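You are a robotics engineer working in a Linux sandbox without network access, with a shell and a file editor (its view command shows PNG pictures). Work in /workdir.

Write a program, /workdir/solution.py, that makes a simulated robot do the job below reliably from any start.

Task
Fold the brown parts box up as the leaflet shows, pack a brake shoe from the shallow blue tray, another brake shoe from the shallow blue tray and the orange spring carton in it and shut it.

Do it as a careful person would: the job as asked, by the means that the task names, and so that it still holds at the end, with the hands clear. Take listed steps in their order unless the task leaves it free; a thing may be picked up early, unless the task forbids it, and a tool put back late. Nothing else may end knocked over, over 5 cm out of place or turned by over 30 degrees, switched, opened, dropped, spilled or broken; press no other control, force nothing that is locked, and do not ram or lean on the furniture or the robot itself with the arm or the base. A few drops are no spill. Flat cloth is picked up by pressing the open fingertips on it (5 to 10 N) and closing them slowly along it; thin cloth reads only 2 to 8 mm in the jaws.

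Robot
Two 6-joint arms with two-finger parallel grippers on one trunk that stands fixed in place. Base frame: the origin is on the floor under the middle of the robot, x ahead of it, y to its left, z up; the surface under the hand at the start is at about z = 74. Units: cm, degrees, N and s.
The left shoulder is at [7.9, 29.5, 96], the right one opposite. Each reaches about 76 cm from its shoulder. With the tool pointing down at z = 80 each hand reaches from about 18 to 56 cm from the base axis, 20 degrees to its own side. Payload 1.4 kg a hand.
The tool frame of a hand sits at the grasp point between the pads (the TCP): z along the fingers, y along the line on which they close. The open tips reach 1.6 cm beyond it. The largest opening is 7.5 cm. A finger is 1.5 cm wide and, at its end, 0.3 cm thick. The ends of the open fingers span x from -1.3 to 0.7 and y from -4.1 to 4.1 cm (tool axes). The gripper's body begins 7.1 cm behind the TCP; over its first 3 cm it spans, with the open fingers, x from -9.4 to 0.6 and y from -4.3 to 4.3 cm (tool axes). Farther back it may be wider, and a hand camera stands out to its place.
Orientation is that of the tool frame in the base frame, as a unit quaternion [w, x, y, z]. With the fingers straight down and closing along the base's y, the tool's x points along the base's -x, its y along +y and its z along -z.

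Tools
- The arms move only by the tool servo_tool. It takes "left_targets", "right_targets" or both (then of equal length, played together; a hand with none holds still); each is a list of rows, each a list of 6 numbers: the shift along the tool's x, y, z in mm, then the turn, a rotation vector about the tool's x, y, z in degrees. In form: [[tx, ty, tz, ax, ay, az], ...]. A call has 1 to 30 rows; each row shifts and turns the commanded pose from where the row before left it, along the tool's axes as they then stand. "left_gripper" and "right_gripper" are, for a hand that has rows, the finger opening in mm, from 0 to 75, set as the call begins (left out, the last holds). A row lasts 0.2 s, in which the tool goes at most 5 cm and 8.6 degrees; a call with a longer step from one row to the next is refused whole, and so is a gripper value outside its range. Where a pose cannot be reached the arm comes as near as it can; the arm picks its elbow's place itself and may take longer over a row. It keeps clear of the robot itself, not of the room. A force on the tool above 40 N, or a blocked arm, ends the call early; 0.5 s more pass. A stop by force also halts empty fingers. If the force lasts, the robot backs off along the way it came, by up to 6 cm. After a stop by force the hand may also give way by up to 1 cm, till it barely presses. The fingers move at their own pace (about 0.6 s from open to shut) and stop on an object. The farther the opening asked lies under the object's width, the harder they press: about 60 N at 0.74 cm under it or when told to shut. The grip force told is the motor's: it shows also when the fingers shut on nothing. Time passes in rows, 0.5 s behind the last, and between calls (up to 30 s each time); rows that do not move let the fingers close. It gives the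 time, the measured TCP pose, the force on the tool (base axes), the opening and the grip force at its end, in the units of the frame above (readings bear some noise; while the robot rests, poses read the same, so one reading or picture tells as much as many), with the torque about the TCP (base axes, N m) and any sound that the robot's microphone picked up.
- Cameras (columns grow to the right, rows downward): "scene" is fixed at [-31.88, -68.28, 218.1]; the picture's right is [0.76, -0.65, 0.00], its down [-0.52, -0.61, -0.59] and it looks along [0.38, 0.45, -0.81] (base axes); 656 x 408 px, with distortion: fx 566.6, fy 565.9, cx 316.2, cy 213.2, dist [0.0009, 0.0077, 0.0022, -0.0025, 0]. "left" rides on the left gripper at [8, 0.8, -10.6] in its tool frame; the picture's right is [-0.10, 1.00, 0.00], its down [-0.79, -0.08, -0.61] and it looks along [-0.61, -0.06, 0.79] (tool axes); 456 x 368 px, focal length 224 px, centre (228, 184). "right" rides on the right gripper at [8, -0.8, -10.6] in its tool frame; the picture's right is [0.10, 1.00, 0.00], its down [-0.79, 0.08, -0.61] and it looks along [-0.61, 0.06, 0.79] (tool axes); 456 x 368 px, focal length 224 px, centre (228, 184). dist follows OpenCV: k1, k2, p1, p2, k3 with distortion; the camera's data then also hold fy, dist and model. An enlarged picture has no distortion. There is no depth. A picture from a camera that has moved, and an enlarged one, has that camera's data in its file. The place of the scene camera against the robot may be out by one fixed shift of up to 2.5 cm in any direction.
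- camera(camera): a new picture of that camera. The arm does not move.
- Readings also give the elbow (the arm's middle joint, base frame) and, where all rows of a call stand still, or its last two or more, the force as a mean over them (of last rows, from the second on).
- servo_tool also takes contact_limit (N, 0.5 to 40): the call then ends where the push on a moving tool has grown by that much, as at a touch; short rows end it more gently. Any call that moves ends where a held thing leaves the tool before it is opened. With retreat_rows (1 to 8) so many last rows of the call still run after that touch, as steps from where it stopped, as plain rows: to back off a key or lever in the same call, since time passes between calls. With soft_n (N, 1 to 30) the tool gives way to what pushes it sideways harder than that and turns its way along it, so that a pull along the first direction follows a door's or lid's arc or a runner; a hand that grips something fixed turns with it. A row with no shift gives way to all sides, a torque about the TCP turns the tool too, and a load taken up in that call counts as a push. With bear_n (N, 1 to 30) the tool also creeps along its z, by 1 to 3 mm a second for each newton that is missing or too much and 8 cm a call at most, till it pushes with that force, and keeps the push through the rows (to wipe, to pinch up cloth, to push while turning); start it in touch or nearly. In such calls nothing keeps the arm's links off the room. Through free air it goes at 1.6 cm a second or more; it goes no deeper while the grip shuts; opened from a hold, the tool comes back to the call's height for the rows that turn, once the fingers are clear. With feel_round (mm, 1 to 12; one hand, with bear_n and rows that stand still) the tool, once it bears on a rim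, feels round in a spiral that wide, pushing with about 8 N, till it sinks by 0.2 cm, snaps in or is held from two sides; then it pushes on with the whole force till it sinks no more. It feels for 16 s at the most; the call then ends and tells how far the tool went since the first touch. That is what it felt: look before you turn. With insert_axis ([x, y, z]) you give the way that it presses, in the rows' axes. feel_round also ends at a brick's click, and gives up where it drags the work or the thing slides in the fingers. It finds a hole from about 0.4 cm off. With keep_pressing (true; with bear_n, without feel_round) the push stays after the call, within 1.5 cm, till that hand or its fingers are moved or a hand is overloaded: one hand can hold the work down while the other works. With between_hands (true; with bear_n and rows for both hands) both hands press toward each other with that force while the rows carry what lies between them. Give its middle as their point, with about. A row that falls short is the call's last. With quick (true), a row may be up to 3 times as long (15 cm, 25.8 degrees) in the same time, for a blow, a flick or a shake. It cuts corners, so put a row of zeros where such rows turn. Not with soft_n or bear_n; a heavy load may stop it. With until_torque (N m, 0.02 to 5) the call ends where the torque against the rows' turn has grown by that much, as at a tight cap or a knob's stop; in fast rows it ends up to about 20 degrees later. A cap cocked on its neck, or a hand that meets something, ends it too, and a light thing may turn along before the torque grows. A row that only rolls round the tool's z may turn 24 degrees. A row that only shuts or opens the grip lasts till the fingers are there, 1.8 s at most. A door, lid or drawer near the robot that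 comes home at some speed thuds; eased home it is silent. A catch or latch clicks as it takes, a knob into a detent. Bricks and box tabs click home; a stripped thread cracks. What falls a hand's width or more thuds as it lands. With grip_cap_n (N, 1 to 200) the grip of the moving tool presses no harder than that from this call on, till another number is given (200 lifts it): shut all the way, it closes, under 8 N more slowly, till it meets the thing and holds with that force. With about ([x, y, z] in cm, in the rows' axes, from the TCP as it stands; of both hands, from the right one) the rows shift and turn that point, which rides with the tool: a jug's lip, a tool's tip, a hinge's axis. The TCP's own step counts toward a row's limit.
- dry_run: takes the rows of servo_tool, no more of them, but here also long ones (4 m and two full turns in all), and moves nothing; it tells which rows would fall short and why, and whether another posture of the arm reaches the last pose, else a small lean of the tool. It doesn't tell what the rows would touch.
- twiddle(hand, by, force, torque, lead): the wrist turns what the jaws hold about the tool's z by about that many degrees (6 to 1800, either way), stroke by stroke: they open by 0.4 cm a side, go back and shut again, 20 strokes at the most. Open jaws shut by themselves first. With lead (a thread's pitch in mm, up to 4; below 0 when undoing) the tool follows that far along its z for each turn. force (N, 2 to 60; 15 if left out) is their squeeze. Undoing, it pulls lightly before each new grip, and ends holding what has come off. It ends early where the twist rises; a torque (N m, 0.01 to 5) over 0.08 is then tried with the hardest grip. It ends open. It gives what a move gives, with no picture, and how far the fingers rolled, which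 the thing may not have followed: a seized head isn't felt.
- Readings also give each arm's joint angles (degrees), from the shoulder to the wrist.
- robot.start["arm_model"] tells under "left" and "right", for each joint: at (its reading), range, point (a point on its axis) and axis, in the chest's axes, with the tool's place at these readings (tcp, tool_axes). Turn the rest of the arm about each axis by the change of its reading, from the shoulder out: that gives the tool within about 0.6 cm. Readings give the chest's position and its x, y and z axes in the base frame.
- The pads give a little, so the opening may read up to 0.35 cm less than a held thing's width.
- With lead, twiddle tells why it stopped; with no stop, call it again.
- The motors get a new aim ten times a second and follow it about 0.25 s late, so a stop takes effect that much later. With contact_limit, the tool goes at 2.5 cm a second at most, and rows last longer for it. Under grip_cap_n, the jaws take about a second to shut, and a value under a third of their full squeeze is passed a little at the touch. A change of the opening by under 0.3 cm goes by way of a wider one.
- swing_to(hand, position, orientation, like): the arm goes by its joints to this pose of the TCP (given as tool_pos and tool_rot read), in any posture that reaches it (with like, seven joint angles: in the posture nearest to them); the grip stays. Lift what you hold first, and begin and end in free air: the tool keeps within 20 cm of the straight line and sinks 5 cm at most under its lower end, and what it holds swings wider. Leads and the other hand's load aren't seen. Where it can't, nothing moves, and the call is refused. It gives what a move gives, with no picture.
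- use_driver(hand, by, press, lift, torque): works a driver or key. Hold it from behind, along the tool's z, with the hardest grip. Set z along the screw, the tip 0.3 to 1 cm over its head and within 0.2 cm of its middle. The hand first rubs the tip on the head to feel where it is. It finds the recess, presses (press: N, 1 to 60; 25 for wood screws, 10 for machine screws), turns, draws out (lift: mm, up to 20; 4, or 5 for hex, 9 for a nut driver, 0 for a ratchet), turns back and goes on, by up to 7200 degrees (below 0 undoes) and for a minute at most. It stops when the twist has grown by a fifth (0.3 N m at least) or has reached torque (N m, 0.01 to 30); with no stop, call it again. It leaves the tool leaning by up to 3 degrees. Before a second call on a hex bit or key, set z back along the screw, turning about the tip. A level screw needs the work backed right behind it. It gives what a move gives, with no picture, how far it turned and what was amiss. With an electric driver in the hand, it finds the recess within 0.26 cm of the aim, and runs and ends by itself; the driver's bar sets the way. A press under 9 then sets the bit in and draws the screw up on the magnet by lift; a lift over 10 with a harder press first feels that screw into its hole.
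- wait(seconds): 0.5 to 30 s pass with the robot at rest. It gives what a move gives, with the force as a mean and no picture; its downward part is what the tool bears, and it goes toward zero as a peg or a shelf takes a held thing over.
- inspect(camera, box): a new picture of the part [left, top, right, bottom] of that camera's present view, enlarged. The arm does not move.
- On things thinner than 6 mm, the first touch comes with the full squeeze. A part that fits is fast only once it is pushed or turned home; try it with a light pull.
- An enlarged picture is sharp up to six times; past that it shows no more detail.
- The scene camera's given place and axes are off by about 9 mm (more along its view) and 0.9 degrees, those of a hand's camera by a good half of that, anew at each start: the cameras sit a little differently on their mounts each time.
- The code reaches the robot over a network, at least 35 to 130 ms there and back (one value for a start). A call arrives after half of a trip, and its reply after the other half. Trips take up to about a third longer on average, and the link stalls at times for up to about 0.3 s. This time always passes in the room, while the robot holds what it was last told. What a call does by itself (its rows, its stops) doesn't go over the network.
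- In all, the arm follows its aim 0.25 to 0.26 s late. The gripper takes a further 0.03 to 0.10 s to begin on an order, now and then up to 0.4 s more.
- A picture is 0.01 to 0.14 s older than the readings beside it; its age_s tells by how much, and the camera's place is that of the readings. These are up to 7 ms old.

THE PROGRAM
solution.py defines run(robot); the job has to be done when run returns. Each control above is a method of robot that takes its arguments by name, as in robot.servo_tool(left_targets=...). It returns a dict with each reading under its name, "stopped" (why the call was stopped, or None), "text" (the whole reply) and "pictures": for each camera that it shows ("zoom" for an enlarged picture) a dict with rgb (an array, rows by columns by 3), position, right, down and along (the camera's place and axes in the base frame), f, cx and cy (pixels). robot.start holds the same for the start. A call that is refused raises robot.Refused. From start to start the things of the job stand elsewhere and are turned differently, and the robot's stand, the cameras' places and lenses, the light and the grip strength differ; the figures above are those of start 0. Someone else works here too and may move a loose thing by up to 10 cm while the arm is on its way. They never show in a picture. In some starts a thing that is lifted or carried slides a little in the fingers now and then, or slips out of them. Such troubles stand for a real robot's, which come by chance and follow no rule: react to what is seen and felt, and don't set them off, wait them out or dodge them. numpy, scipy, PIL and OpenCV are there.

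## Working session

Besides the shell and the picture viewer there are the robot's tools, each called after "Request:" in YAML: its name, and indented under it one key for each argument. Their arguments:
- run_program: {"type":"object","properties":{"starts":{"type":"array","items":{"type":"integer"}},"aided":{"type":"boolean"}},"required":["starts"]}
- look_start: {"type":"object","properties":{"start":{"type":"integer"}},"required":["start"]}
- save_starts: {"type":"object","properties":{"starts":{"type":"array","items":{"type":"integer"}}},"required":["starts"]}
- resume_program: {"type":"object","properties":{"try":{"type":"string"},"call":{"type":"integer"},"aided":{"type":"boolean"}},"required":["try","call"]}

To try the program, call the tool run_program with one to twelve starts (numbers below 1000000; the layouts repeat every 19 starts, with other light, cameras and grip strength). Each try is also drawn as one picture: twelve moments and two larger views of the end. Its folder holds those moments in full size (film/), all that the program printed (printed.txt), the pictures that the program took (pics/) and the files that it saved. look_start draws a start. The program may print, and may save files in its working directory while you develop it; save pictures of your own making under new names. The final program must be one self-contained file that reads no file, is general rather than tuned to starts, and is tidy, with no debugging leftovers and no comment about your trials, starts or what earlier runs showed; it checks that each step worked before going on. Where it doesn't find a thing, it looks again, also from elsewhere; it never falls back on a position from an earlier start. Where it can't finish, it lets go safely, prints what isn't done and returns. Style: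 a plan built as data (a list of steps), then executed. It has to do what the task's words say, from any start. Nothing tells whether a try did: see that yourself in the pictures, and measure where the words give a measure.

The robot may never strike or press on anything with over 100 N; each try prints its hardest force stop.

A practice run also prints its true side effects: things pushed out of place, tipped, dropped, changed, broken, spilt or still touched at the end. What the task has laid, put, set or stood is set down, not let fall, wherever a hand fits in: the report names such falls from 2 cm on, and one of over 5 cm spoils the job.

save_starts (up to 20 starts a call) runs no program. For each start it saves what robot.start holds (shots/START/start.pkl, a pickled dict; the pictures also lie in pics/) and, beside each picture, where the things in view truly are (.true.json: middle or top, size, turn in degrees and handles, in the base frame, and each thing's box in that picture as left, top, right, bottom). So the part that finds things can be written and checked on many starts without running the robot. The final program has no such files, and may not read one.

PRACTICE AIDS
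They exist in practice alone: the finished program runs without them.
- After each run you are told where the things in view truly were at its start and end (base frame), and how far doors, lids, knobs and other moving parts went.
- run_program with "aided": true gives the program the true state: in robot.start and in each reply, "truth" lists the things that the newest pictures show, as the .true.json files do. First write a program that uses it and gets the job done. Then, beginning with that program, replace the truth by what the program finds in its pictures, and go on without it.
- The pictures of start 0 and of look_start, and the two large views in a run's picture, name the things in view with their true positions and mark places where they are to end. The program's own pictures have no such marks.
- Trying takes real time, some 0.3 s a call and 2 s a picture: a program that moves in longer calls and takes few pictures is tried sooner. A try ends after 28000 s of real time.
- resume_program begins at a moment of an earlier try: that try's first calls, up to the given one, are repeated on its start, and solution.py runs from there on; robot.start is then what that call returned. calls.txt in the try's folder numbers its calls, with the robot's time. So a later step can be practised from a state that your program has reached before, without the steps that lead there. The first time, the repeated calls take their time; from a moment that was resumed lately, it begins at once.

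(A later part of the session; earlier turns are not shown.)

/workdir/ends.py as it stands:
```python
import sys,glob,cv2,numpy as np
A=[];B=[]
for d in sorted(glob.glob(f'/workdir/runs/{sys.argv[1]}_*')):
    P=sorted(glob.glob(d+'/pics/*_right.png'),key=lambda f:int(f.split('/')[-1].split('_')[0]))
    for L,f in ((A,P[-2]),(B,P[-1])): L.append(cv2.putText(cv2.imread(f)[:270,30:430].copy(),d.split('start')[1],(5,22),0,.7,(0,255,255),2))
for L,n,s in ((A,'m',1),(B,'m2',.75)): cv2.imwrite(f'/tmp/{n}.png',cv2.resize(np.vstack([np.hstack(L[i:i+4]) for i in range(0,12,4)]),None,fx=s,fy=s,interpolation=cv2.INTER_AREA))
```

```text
truly, at the start (base frame, cm): brown parts box middle [45.2, 24.8, 74.1], turned 31.0 degrees; brake shoe middle [47.0, -11.4, 75.4], turned -106.0 degrees; brown parts box inside top [45.1, 25.0, 74.3], turned 31.0 degrees; brake shoe middle [56.3, -13.4, 75.4], turned -99.0 degrees; orange spring carton middle [37.7, -9.4, 75.4], turned -106.0 degrees; brown parts box left side middle [34.8, 18.5, 74.1], turned to 0.0 degrees (shut 90.0, open 0.0); brown parts box left back ear middle [28.7, 28.4, 74.1], turned to 0.0 degrees (shut 90.0, open 0.0); brown parts box back wall middle [39.1, 34.9, 74.1], turned to -0.0 degrees (shut 90.0, open 0.0); green t-shirt middle [45.5, -48.3, 79.3], its own corners (two of the hem, then the upper outer ends) [[52.1, -47.4, 74.6], [50.9, -44.8, 74.5], [54.2, -48.5, 74.5], [47.7, -37.7, 79.8]], the middle of its top edge [42.3, -44.6, 84.7], 11% lying open; brown parts box left front ear middle [40.9, 8.5, 74.1], turned to -0.0 degrees (shut 90.0, open 0.0); brown parts box front wall middle [51.3, 14.8, 74.1], turned to -0.0 degrees (shut 90.0, open 0.0); brown parts box left lid wing middle [23.5, 38.9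, 74.1], turned to 0.0 degrees (shut 90.0, open 0.0); brown parts box lid middle [33.3, 44.4, 74.1], turned to -0.0 degrees (shut 90.0, open 0.0); brown parts box right side middle [55.6, 31.2, 74.1], turned to 0.0 degrees (shut 90.0, open 0.0); brown parts box right back ear middle [49.5, 41.2, 74.1], turned to 0.0 degrees (shut 90.0, open 0.0); brown parts box wall top middle [52.8, 12.4, 74.1], turned to -0.0 degrees (shut 90.0, open 0.0)
truly, at the end (base frame, cm): brown parts box middle [37.4, 14.2, 74.1], turned -3.0 degrees; brown parts box inside top [37.4, 14.4, 74.3], turned -3.0 degrees; brown parts box back wall middle [37.8, 23.4, 76.7], turned to 87.9 degrees (shut 90.0, open 0.0); brown parts box lid middle [37.4, 14.9, 78.9], turned to 94.3 degrees (shut 90.0, open 0.0); brown parts box left lid wing middle [28.2, 15.1, 76.9], turned to 89.7 degrees (shut 90.0, open 0.0); brown parts box right side middle [47.0, 13.7, 76.7], turned to 89.6 degrees (shut 90.0, open 0.0); brown parts box left side middle [27.7, 14.7, 76.7], turned to 89.6 degrees (shut 90.0, open 0.0); brown parts box wall top middle [36.9, 5.4, 79.3], turned to 83.0 degrees (shut 90.0, open 0.0); brown parts box left front ear middle [30.2, 5.7, 76.7], turned to 89.6 degrees (shut 90.0, open 0.0); shallow blue tray middle [47.1, -11.5, 74.5], turned -102.0 degrees; brown parts box front wall middle [36.9, 5.0, 76.7], turned to 89.5 degrees (shut 90.0, open 0.0); brown parts box inner wall middle [37.0, 5.7, 76.8], turned to 96.2 degrees (shut 90.0, open 0.0); brown parts box lid flap middle [37.0, 6.2, 76.5], turned to 85.5 degrees (shut 90.0, open 0.0); green t-shirt middle [45.5, -48.3, 79.3], its own corners (two of the hem, then the upper outer ends) [[52.1, -47.4, 74.6], [50.9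, -44.8, 74.5], [54.2, -48.5, 74.5], [47.7, -37.7, 79.8]], the middle of its top edge [42.3, -44.6, 84.7], 11% lying open; box leaflet middle [79.4, 27.6, 87.3], turned -102.0 degrees
truly, parts that move: brown parts box left side turns from 90 (shut) to 0 (open) degrees: 0 at the start, 0 to 150.8 on the way, 89.6 at the end; brown parts box left back ear turns from 90 (shut) to 0 (open) degrees: 0 at the start, -39.5 to 147.4 on the way, 90 at the end; brown parts box back wall turns from 90 (shut) to 0 (open) degrees: -0 at the start, -1.6 to 90.5 on the way, 87.9 at the end; brown parts box left front ear turns from 90 (shut) to 0 (open) degrees: -0 at the start, -39 to 133.9 on the way, 89.6 at the end; brown parts box front wall turns from 90 (shut) to 0 (open) degrees: -0 at the start, -2 to 90.6 on the way, 89.5 at the end; brown parts box left lid wing turns from 90 (shut) to 0 (open) degrees: 0 at the start, 0 to 151.7 on the way, 89.7 at the end; brown parts box lid turns from 90 (shut) to 0 (open) degrees: -0 at the start, -0.7 to 94.3 on the way, 94.3 at the end; brown parts box right side turns from 90 (shut) to 0 (open) degrees: 0 at the start, -0.2 to 153.2 on the way, 89.6 at the end
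The box is folded, packed and shut.

start 77777: the program ran to its end; ended at 1414 s after 742 calls; force stops 0; side effects: none; picture: runs/105_start77777/film.png
truly, at the start (base frame, cm): brown parts box middle [30.0, 10.1, 74.1], turned 13.0 degrees; brake shoe middle [37.7, -29.0, 75.4], turned -97.0 degrees; brown parts box inside top [30.0, 10.3, 74.3], turned 13.0 degrees; brake shoe middle [47.2, -29.5, 75.4], turned -90.0 degrees; orange spring carton middle [28.2, -28.5, 75.4], turned -97.0 degrees; brown parts box front wall middle [32.6, -1.4, 74.1], turned to -0.0 degrees (shut 90.0, open 0.0); shallow blue tray middle [37.7, -29.0, 74.5], turned -93.0 degrees; brown parts box wall top middle [33.3, -4.2, 74.1], turned to -0.0 degrees (shut 90.0, open 0.0); brown parts box left front ear middle [20.7, -4.1, 74.1], turned to -0.0 degrees (shut 90.0, open 0.0); brown parts box left side middle [18.1, 7.4, 74.1], turned to 0.0 degrees (shut 90.0, open 0.0); brown parts box inner wall middle [33.9, -6.9, 74.1], turned to -0.0 degrees (shut 90.0, open 0.0); brown parts box right front ear middle [44.5, 1.3, 74.1], turned to -0.0 degrees (shut 90.0, open 0.0); brown parts box right side middle [41.9, 12.8, 74.1], turned to 0.0 degrees (shut 90.0, open 0.0); brown parts box back wall middle [27.4, 21.5, 74.1], turned to -0.0 degrees (shut 90.0, open 0.0); brown parts box left back ear middle [15.5, 18.8, 74.1], turned to 0.0 degrees (shut 90.0, open 0.0); brown parts box right back ear middle [39.3, 24.2, 74.1], turned to 0.0 degrees (shut 90.0, open 0.0)
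truly, at the end (base frame, cm): brown parts box middle [35.4, 13.9, 74.1], turned -2.0 degrees; brown parts box inside top [35.4, 14.1, 74.3], turned -2.0 degrees; brown parts box back wall middle [35.8, 23.2, 76.7], turned to 87.6 degrees (shut 90.0, open 0.0); brown parts box lid middle [35.4, 14.6, 78.9], turned to 94.5 degrees (shut 90.0, open 0.0); brown parts box right side middle [45.0, 13.5, 76.7], turned to 90.0 degrees (shut 90.0, open 0.0); brown parts box left side middle [25.7, 14.3, 76.7], turned to 89.9 degrees (shut 90.0, open 0.0); brown parts box wall top middle [35.0, 5.1, 79.3], turned to 83.1 degrees (shut 90.0, open 0.0); brown parts box front wall middle [35.0, 4.8, 76.7], turned to 89.5 degrees (shut 90.0, open 0.0); brown parts box inner wall middle [35.0, 5.5, 76.8], turned to 96.0 degrees (shut 90.0, open 0.0); shallow blue tray middle [37.7, -29.0, 74.5], turned -93.0 degrees; brown parts box left front ear middle [28.3, 5.4, 76.7], turned to 89.6 degrees (shut 90.0, open 0.0); brown parts box right front ear middle [41.7, 4.8, 76.7], turned to 89.6 degrees (shut 90.0, open 0.0); box leaflet middle [66.6, 5.4, 87.3], turned -70.0 degrees
truly, parts that move: brown parts box front wall turns from 90 (shut) to 0 (open) degrees: -0 at the start, -3.5 to 91 on the way, 89.5 at the end; brown parts box wall top turns from 90 (shut) to 0 (open) degrees: -0 at the start, -4.7 to 85.9 on the way, 83.1 at the end; brown parts box left front ear turns from 90 (shut) to 0 (open) degrees: -0 at the start, -37.4 to 137.8 on the way, 89.6 at the end; brown parts box left side turns from 90 (shut) to 0 (open) degrees: 0 at the start, 0 to 150.4 on the way, 89.9 at the end; brown parts box inner wall turns from 90 (shut) to 0 (open) degrees: -0 at the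 start, -0 to 132.1 on the way, 96 at the end; brown parts box right front ear turns from 90 (shut) to 0 (open) degrees: -0 at the start, -47.5 to 146.5 on the way, 89.6 at the end; brown parts box right side turns from 90 (shut) to 0 (open) degrees: 0 at the start, 0 to 153 on the way, 90 at the end; brown parts box back wall turns from 90 (shut) to 0 (open) degrees: -0 at the start, -1.2 to 90.5 on the way, 87.6 at the end
roll the front wall over and lock its tabs: the front wall is not between the fingers
roll the front wall over and lock its tabs: the front wall is not between the fingers
The box is folded, packed and shut.

start 314159: the program ran to its end; ended at 1298 s after 678 calls; force stops 0; side effects: none; picture: runs/105_start314159/film.png
truly, at the start (base frame, cm): brown parts box middle [28.9, 23.2, 74.1], turned -20.0 degrees; brake shoe middle [47.2, -15.1, 75.4], turned -97.0 degrees; brown parts box inside top [29.0, 23.3, 74.3], turned -20.0 degrees; brake shoe middle [37.8, -13.5, 75.4], turned -104.0 degrees; orange spring carton middle [28.5, -11.9, 75.4], turned -104.0 degrees; shallow blue tray middle [37.9, -13.5, 74.5], turned -100.0 degrees; brown parts box front wall middle [24.9, 12.2, 74.1], turned to -0.0 degrees (shut 90.0, open 0.0); brown parts box wall top middle [23.9, 9.4, 74.1], turned to -0.0 degrees (shut 90.0, open 0.0); brown parts box right front ear middle [36.3, 7.9, 74.1], turned to -0.0 degrees (shut 90.0, open 0.0); brown parts box inner wall middle [22.9, 6.8, 74.1], turned to -0.0 degrees (shut 90.0, open 0.0); brown parts box right side middle [40.4, 19.0, 74.1], turned to 0.0 degrees (shut 90.0, open 0.0); brown parts box left side middle [17.4, 27.4, 74.1], turned to 0.0 degrees (shut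 90.0, open 0.0); brown parts box back wall middle [32.9, 34.2, 74.1], turned to -0.0 degrees (shut 90.0, open 0.0); brown parts box right back ear middle [44.4, 29.9, 74.1], turned to 0.0 degrees (shut 90.0, open 0.0); brown parts box left back ear middle [21.5, 38.3, 74.1], turned to 0.0 degrees (shut 90.0, open 0.0); green t-shirt middle [30.5, -48.3, 79.3], its own corners (two of the hem, then the upper outer ends) [[37.1, -47.4, 74.6], [35.9, -44.8, 74.5], [39.2, -48.5, 74.5], [32.7, -37.7, 79.8]], the middle of its top edge [27.3, -44.6, 84.7], 11% lying open
truly, at the end (base frame, cm): brown parts box middle [33.3, 14.4, 74.1], turned -3.0 degrees; brown parts box inside top [33.3, 14.6, 74.3], turned -3.0 degrees; brown parts box back wall middle [33.8, 23.7, 76.7], turned to 87.6 degrees (shut 90.0, open 0.0); brown parts box lid middle [33.3, 15.1, 78.9], turned to 94.5 degrees (shut 90.0, open 0.0); shallow blue tray middle [37.9, -13.5, 74.5], turned -100.0 degrees; brown parts box left lid wing middle [24.1, 15.4, 76.9], turned to 89.2 degrees (shut 90.0, open 0.0); brown parts box left side middle [23.7, 14.9, 76.7], turned to 89.6 degrees (shut 90.0, open 0.0); brown parts box right side middle [43.0, 13.9, 76.7], turned to 89.6 degrees (shut 90.0, open 0.0); brown parts box wall top middle [32.8, 5.6, 79.3], turned to 88.0 degrees (shut 90.0, open 0.0); brown parts box front wall middle [32.8, 5.3, 76.7], turned to 89.4 degrees (shut 90.0, open 0.0); brown parts box inner wall middle [32.9, 6.0, 76.8], turned to 91.2 degrees (shut 90.0, open 0.0); brown parts box left front ear middle [26.1, 6.0, 76.7], turned to 89.6 degrees (shut 90.0, open 0.0); brown parts box right front ear middle [39.6, 5.2, 76.7], turned to 89.6 degrees (shut 90.0, open 0.0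); box leaflet middle [65.7, 25.0, 87.3], turned -96.0 degrees; green t-shirt middle [30.5, -48.3, 79.3], its own corners (two of the hem, then the upper outer ends) [[37.1, -47.4, 74.6], [35.9, -44.8, 74.5], [39.2, -48.5, 74.5], [32.7, -37.7, 79.8]], the middle of its top edge [27.3, -44.6, 84.7], 11% lying open; large white tub middle [43.5, -49.0, 78.2], turned -90.0 degrees
truly, parts that move: brown parts box front wall turns from 90 (shut) to 0 (open) degrees: -0 at the start, -2 to 90.6 on the way, 89.4 at the end; brown parts box wall top turns from 90 (shut) to 0 (open) degrees: -0 at the start, -0.8 to 90.1 on the way, 88 at the end; brown parts box right front ear turns from 90 (shut) to 0 (open) degrees: -0 at the start, -47.6 to 147.4 on the way, 89.6 at the end; brown parts box inner wall turns from 90 (shut) to 0 (open) degrees: -0 at the start, -0 to 123.9 on the way, 91.2 at the end; brown parts box right side turns from 90 (shut) to 0 (open) degrees: 0 at the start, 0 to 153 on the way, 89.6 at the end; brown parts box left side turns from 90 (shut) to 0 (open) degrees: 0 at the start, -0.2 to 149.6 on the way, 89.6 at the end; brown parts box back wall turns from 90 (shut) to 0 (open) degrees: -0 at the start, -0.8 to 90.5 on the way, 87.6 at the end; brown parts box right back ear turns from 90 (shut) to 0 (open) degrees: 0 at the start, -48 to 148.5 on the way, 89.5 at the end
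The box is folded, packed and shut.

start 900001: the program ran to its end; ended at 1202 s after 616 calls; force stops 0; side effects: none; picture: runs/105_start900001/film.png
truly, at the start (base frame, cm): brown parts box middle [33.6, 25.7, 74.1], turned 12.0 degrees; brake shoe middle [45.1, -12.4, 75.4], turned -81.0 degrees; brown parts box inside top [33.6, 25.8, 74.3], turned 12.0 degrees; brake shoe middle [35.7, -13.4, 75.4], turned -88.0 degrees; orange spring carton middle [26.3, -14.5, 75.4], turned -88.0 degrees; brown parts box front wall middle [36.1, 14.2, 74.1], turned to -0.0 degrees (shut 90.0, open 0.0); brown parts box wall top middle [36.8, 11.4, 74.1], turned to -0.0 degrees (shut 90.0, open 0.0); brown parts box inner wall middle [37.4, 8.6, 74.1], turned to -0.0 degrees (shut 90.0, open 0.0); shallow blue tray middle [35.7, -13.4, 74.5], turned -84.0 degrees; brown parts box right front ear middle [48.1, 16.8, 74.1], turned to -0.0 degrees (shut 90.0, open 0.0); brown parts box right side middle [45.5, 28.3, 74.1], turned to 0.0 degrees (shut 90.0, open 0.0); brown parts box left front ear middle [24.2, 11.6, 74.1], turned to -0.0 degrees (shut 90.0, open 0.0); brown parts box left side middle [21.7, 23.0, 74.1], turned to 0.0 degrees (shut 90.0, open 0.0); brown parts box back wall middle [31.1, 37.1, 74.1], turned to -0.0 degrees (shut 90.0, open 0.0); box leaflet middle [59.8, 29.8, 87.3], turned -89.0 degrees; brown parts box right back ear middle [43.0, 39.7, 74.1], turned to 0.0 degrees (shut 90.0, open 0.0)
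truly, at the end (base frame, cm): brown parts box middle [35.5, 13.9, 74.1], turned -4.0 degrees; brown parts box inside top [35.5, 14.1, 74.3], turned -4.0 degrees; brown parts box back wall middle [36.1, 23.1, 76.7], turned to 87.6 degrees (shut 90.0, open 0.0); brown parts box lid middle [35.6, 14.6, 78.9], turned to 94.5 degrees (shut 90.0, open 0.0); shallow blue tray middle [35.7, -13.4, 74.5], turned -84.0 degrees; brown parts box right side middle [45.2, 13.3, 76.7], turned to 89.6 degrees (shut 90.0, open 0.0); brown parts box left side middle [25.9, 14.5, 76.7], turned to 89.6 degrees (shut 90.0, open 0.0); brown parts box wall top middle [35.0, 5.1, 79.3], turned to 82.5 degrees (shut 90.0, open 0.0); box leaflet middle [61.7, 29.6, 87.3], turned -92.0 degrees; brown parts box front wall middle [34.9, 4.7, 76.7], turned to 89.5 degrees (shut 90.0, open 0.0); brown parts box inner wall middle [35.0, 5.4, 76.8], turned to 96.6 degrees (shut 90.0, open 0.0); brown parts box left front ear middle [28.2, 5.5, 76.7], turned to 89.6 degrees (shut 90.0, open 0.0); green t-shirt middle [30.6, -48.3, 79.3], its own corners (two of the hem, then the upper outer ends) [[37.1, -47.4, 74.6], [35.9, -44.8, 74.5], [39.2, -48.5, 74.5], [32.7, -37.6, 79.8]], the middle of its top edge [27.3, -44.6, 84.7], 11% lying open; large white tub middle [43.5, -49.0, 78.2], turned -90.0 degrees; red t-shirt middle [54.4, -48.4, 79.3], its own corners (two of the hem, then the upper outer ends) [[53.4, -41.9, 74.6], [50.8, -43.1, 74.5], [54.5, -39.8, 74.5], [43.7, -46.3, 79.8]], the middle of its top edge [50.7, -51.7, 84.7], 11% lying open
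truly, parts that move: brown parts box front wall turns from 90 (shut) to 0 (open) degrees: -0 at the start, -1.2 to 90.6 on the way, 89.5 at the end; brown parts box wall top turns from 90 (shut) to 0 (open) degrees: -0 at the start, -0.7 to 83.5 on the way, 82.5 at the end; brown parts box inner wall turns from 90 (shut) to 0 (open) degrees: -0 at the start, -0 to 124.1 on the way, 96.6 at the end; brown parts box right front ear turns from 90 (shut) to 0 (open) degrees: -0 at the start, -49.5 to 147.7 on the way, 89.6 at the end; brown parts box right side turns from 90 (shut) to 0 (open) degrees: 0 at the start, 0 to 153.5 on the way, 89.6 at the end; brown parts box left front ear turns from 90 (shut) to 0 (open) degrees: -0 at the start, -35.3 to 132.3 on the way, 89.6 at the end; brown parts box left side turns from 90 (shut) to 0 (open) degrees: 0 at the start, 0 to 149.9 on the way, 89.6 at the end; brown parts box back wall turns from 90 (shut) to 0 (open) degrees: -0 at the start, -0.6 to 90.5 on the way, 87.6 at the end
The box is folded, packed and shut.
```

```bash
cd /workdir && md5sum solution.py final_104.py && python3 ends.py 105 && ls runs | tail -14
```

```text
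c4a6436a099597a88622c8a60731cd31  solution.py
c4a6436a099597a88622c8a60731cd31  final_104.py
104_start161
104_start162
105_start154
105_start155
105_start156
105_start157
105_start158
105_start159
105_start160
105_start20417
105_start314159
105_start5003
105_start77777
105_start900001
```

View /tmp/m.png

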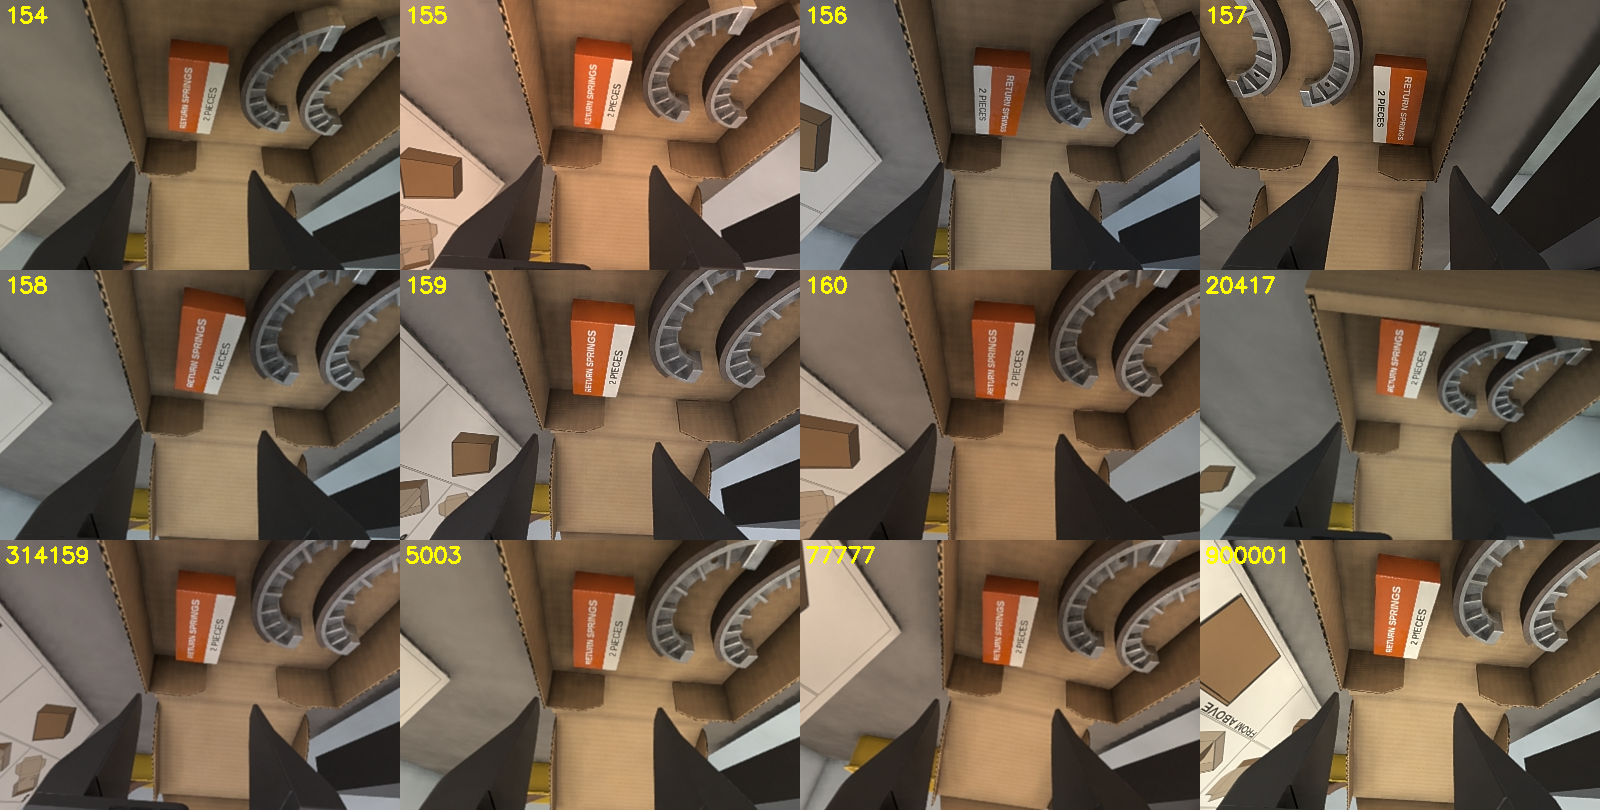

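View /tmp/m2.png

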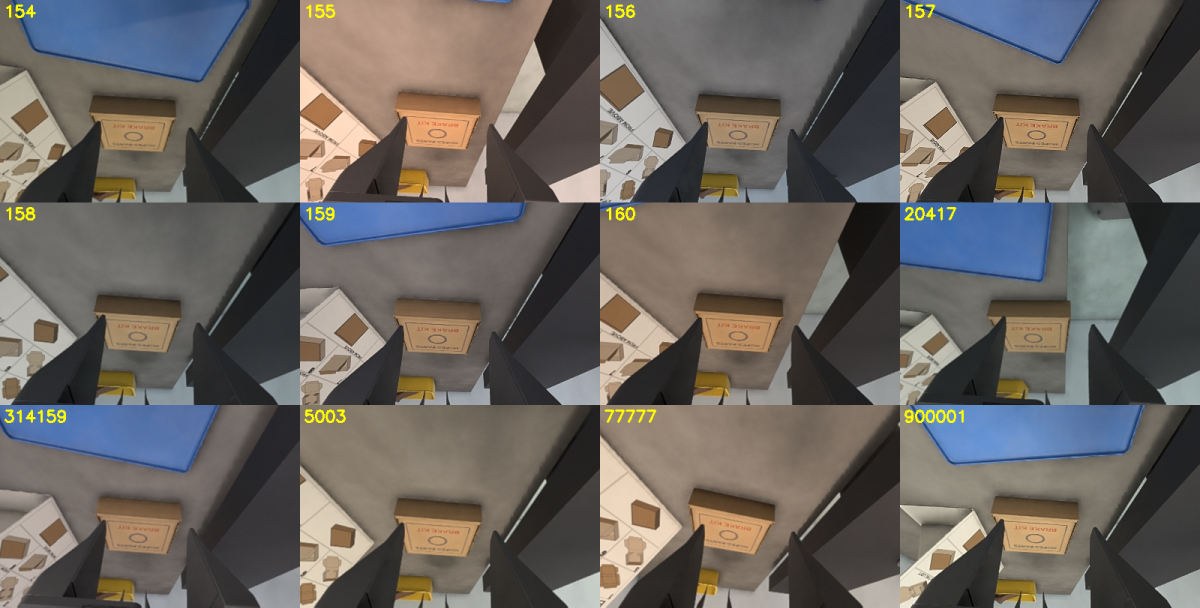

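```bash
cd /workdir && cat ends.py; ls runs/105_start156; cat runs/105_start156/printed.txt | tail -20; head -5 runs/105_start156/calls.txt; ls runs/105_start156/pics | wc -l; ls runs/105_start155/pics | wc -l
```

```text
import sys,glob,cv2,numpy as np
A=[];B=[]
for d in sorted(glob.glob(f'/workdir/runs/{sys.argv[1]}_*')):
    P=sorted(glob.glob(d+'/pics/*_right.png'),key=lambda f:int(f.split('/')[-1].split('_')[0]))
    for L,f in ((A,P[-2]),(B,P[-1])): L.append(cv2.putText(cv2.imread(f)[:270,30:430].copy(),d.split('start')[1],(5,22),0,.7,(0,255,255),2))
for L,n,s in ((A,'m',1),(B,'m2',.75)): cv2.imwrite(f'/tmp/{n}.png',cv2.resize(np.vstack([np.hstack(L[i:i+4]) for i in range(0,12,4)]),None,fx=s,fy=s,interpolation=cv2.INTER_AREA))
calls.txt
film
film.png
pics
printed.txt
solution.py
The box is folded, packed and shut.
1 1.8 s servo_tool
2 3.6 s servo_tool
3 3.8 s camera
4 6.8 s servo_tool
5 6.9 s camera
402
248
```

View /workdir/runs/105_start156/film.png

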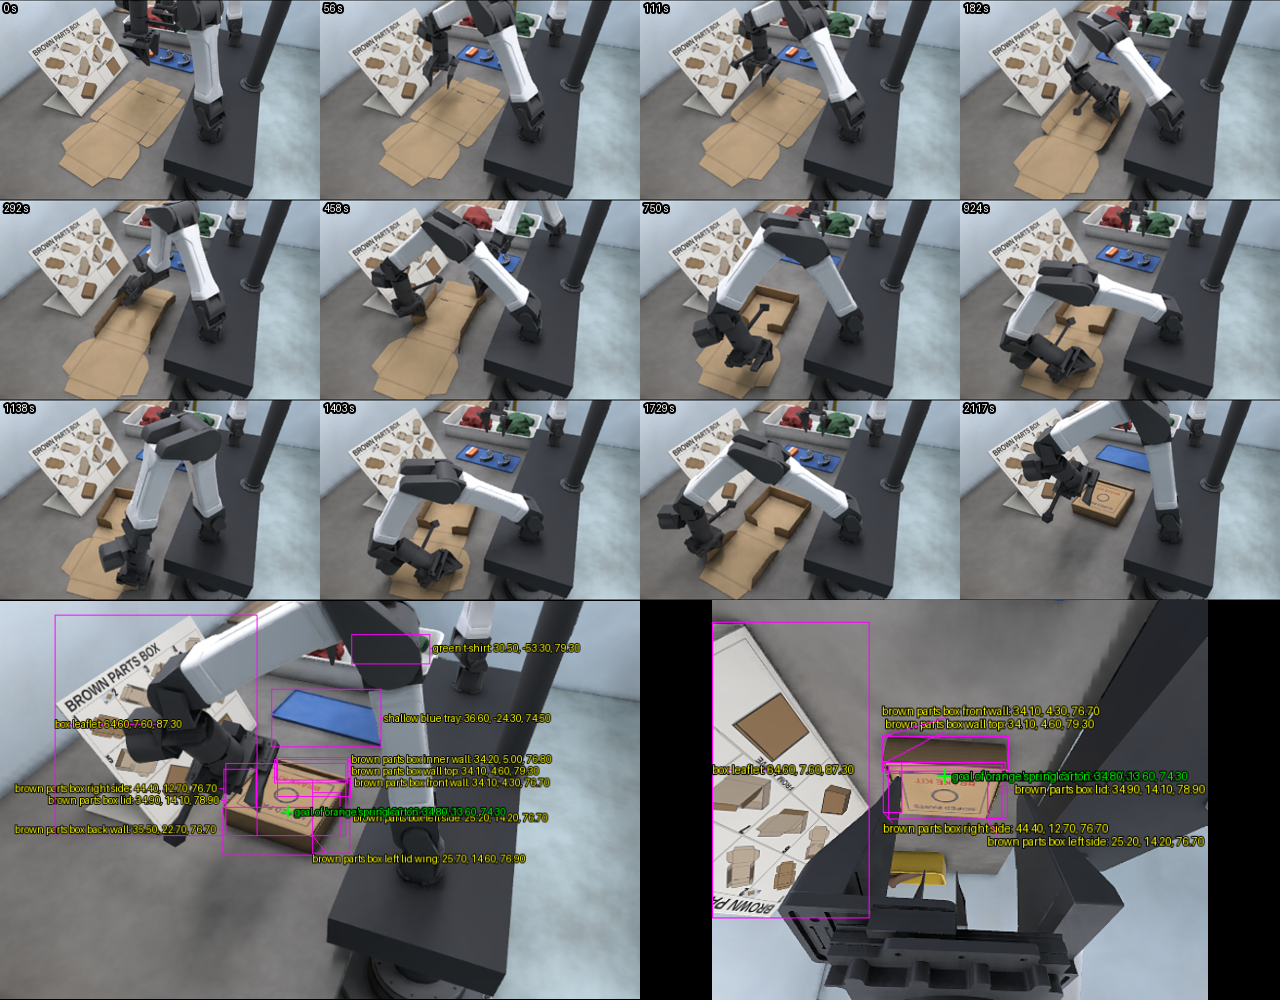

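View /workdir/runs/105_start77777/film.png

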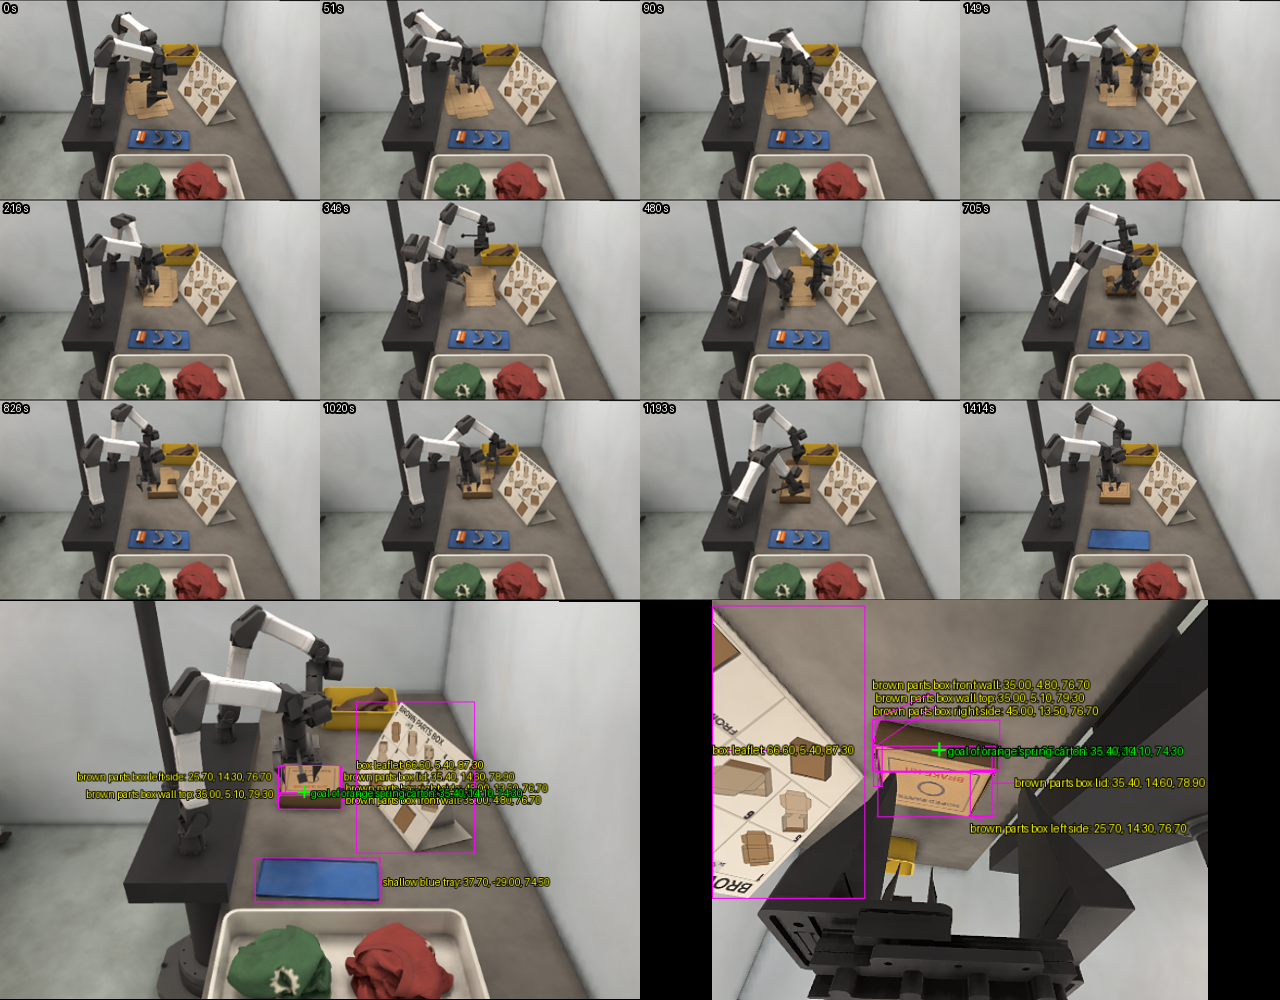

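View /workdir/runs/105_start20417/film.png

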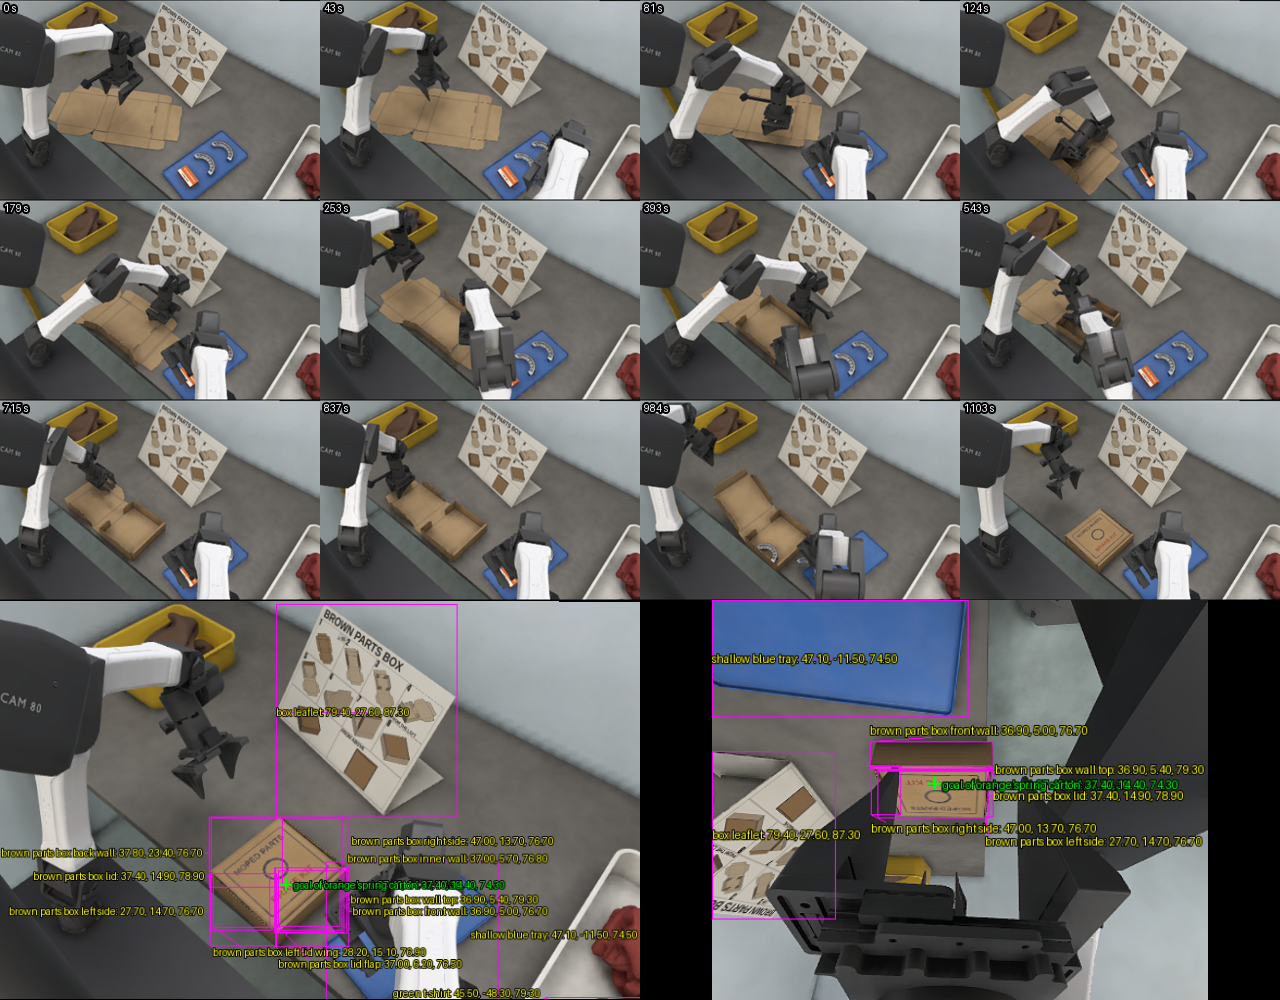

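```bash
cd /workdir && python3 -m py_compile solution.py && echo compiled; grep -nE "^(import|from) " solution.py; grep -nE "open\(|imread|imwrite|pickle|np\.load|np\.save|truth|time\.sleep" solution.py; for d in runs/104_* runs/105_*; do cmp -s $d/solution.py solution.py && echo -n "same " || echo -n "DIFF($d) "; done; echo; cat runs/10[45]_*/printed.txt | sort | uniq -c
```

```text
compiled
6:import contextlib
7:import functools
8:import itertools
9:import math
10:import re
11:from typing import NamedTuple
13:import cv2
14:import numpy as np
15:from scipy import spatial
16:from scipy.spatial.transform import Rotation
same same same same same same same same same same same same same same same same same same same same same same same same 
     24 The box is folded, packed and shut.
      1 fold up the left wing: the left arm was halted: stopped in row 3 (left hand): the force on the tool passed its limit at 40 N (the readings are from after the stop); the commanded pose is now the measured one
      2 roll the front wall over and lock its tabs: the front wall is not between the fingers
```

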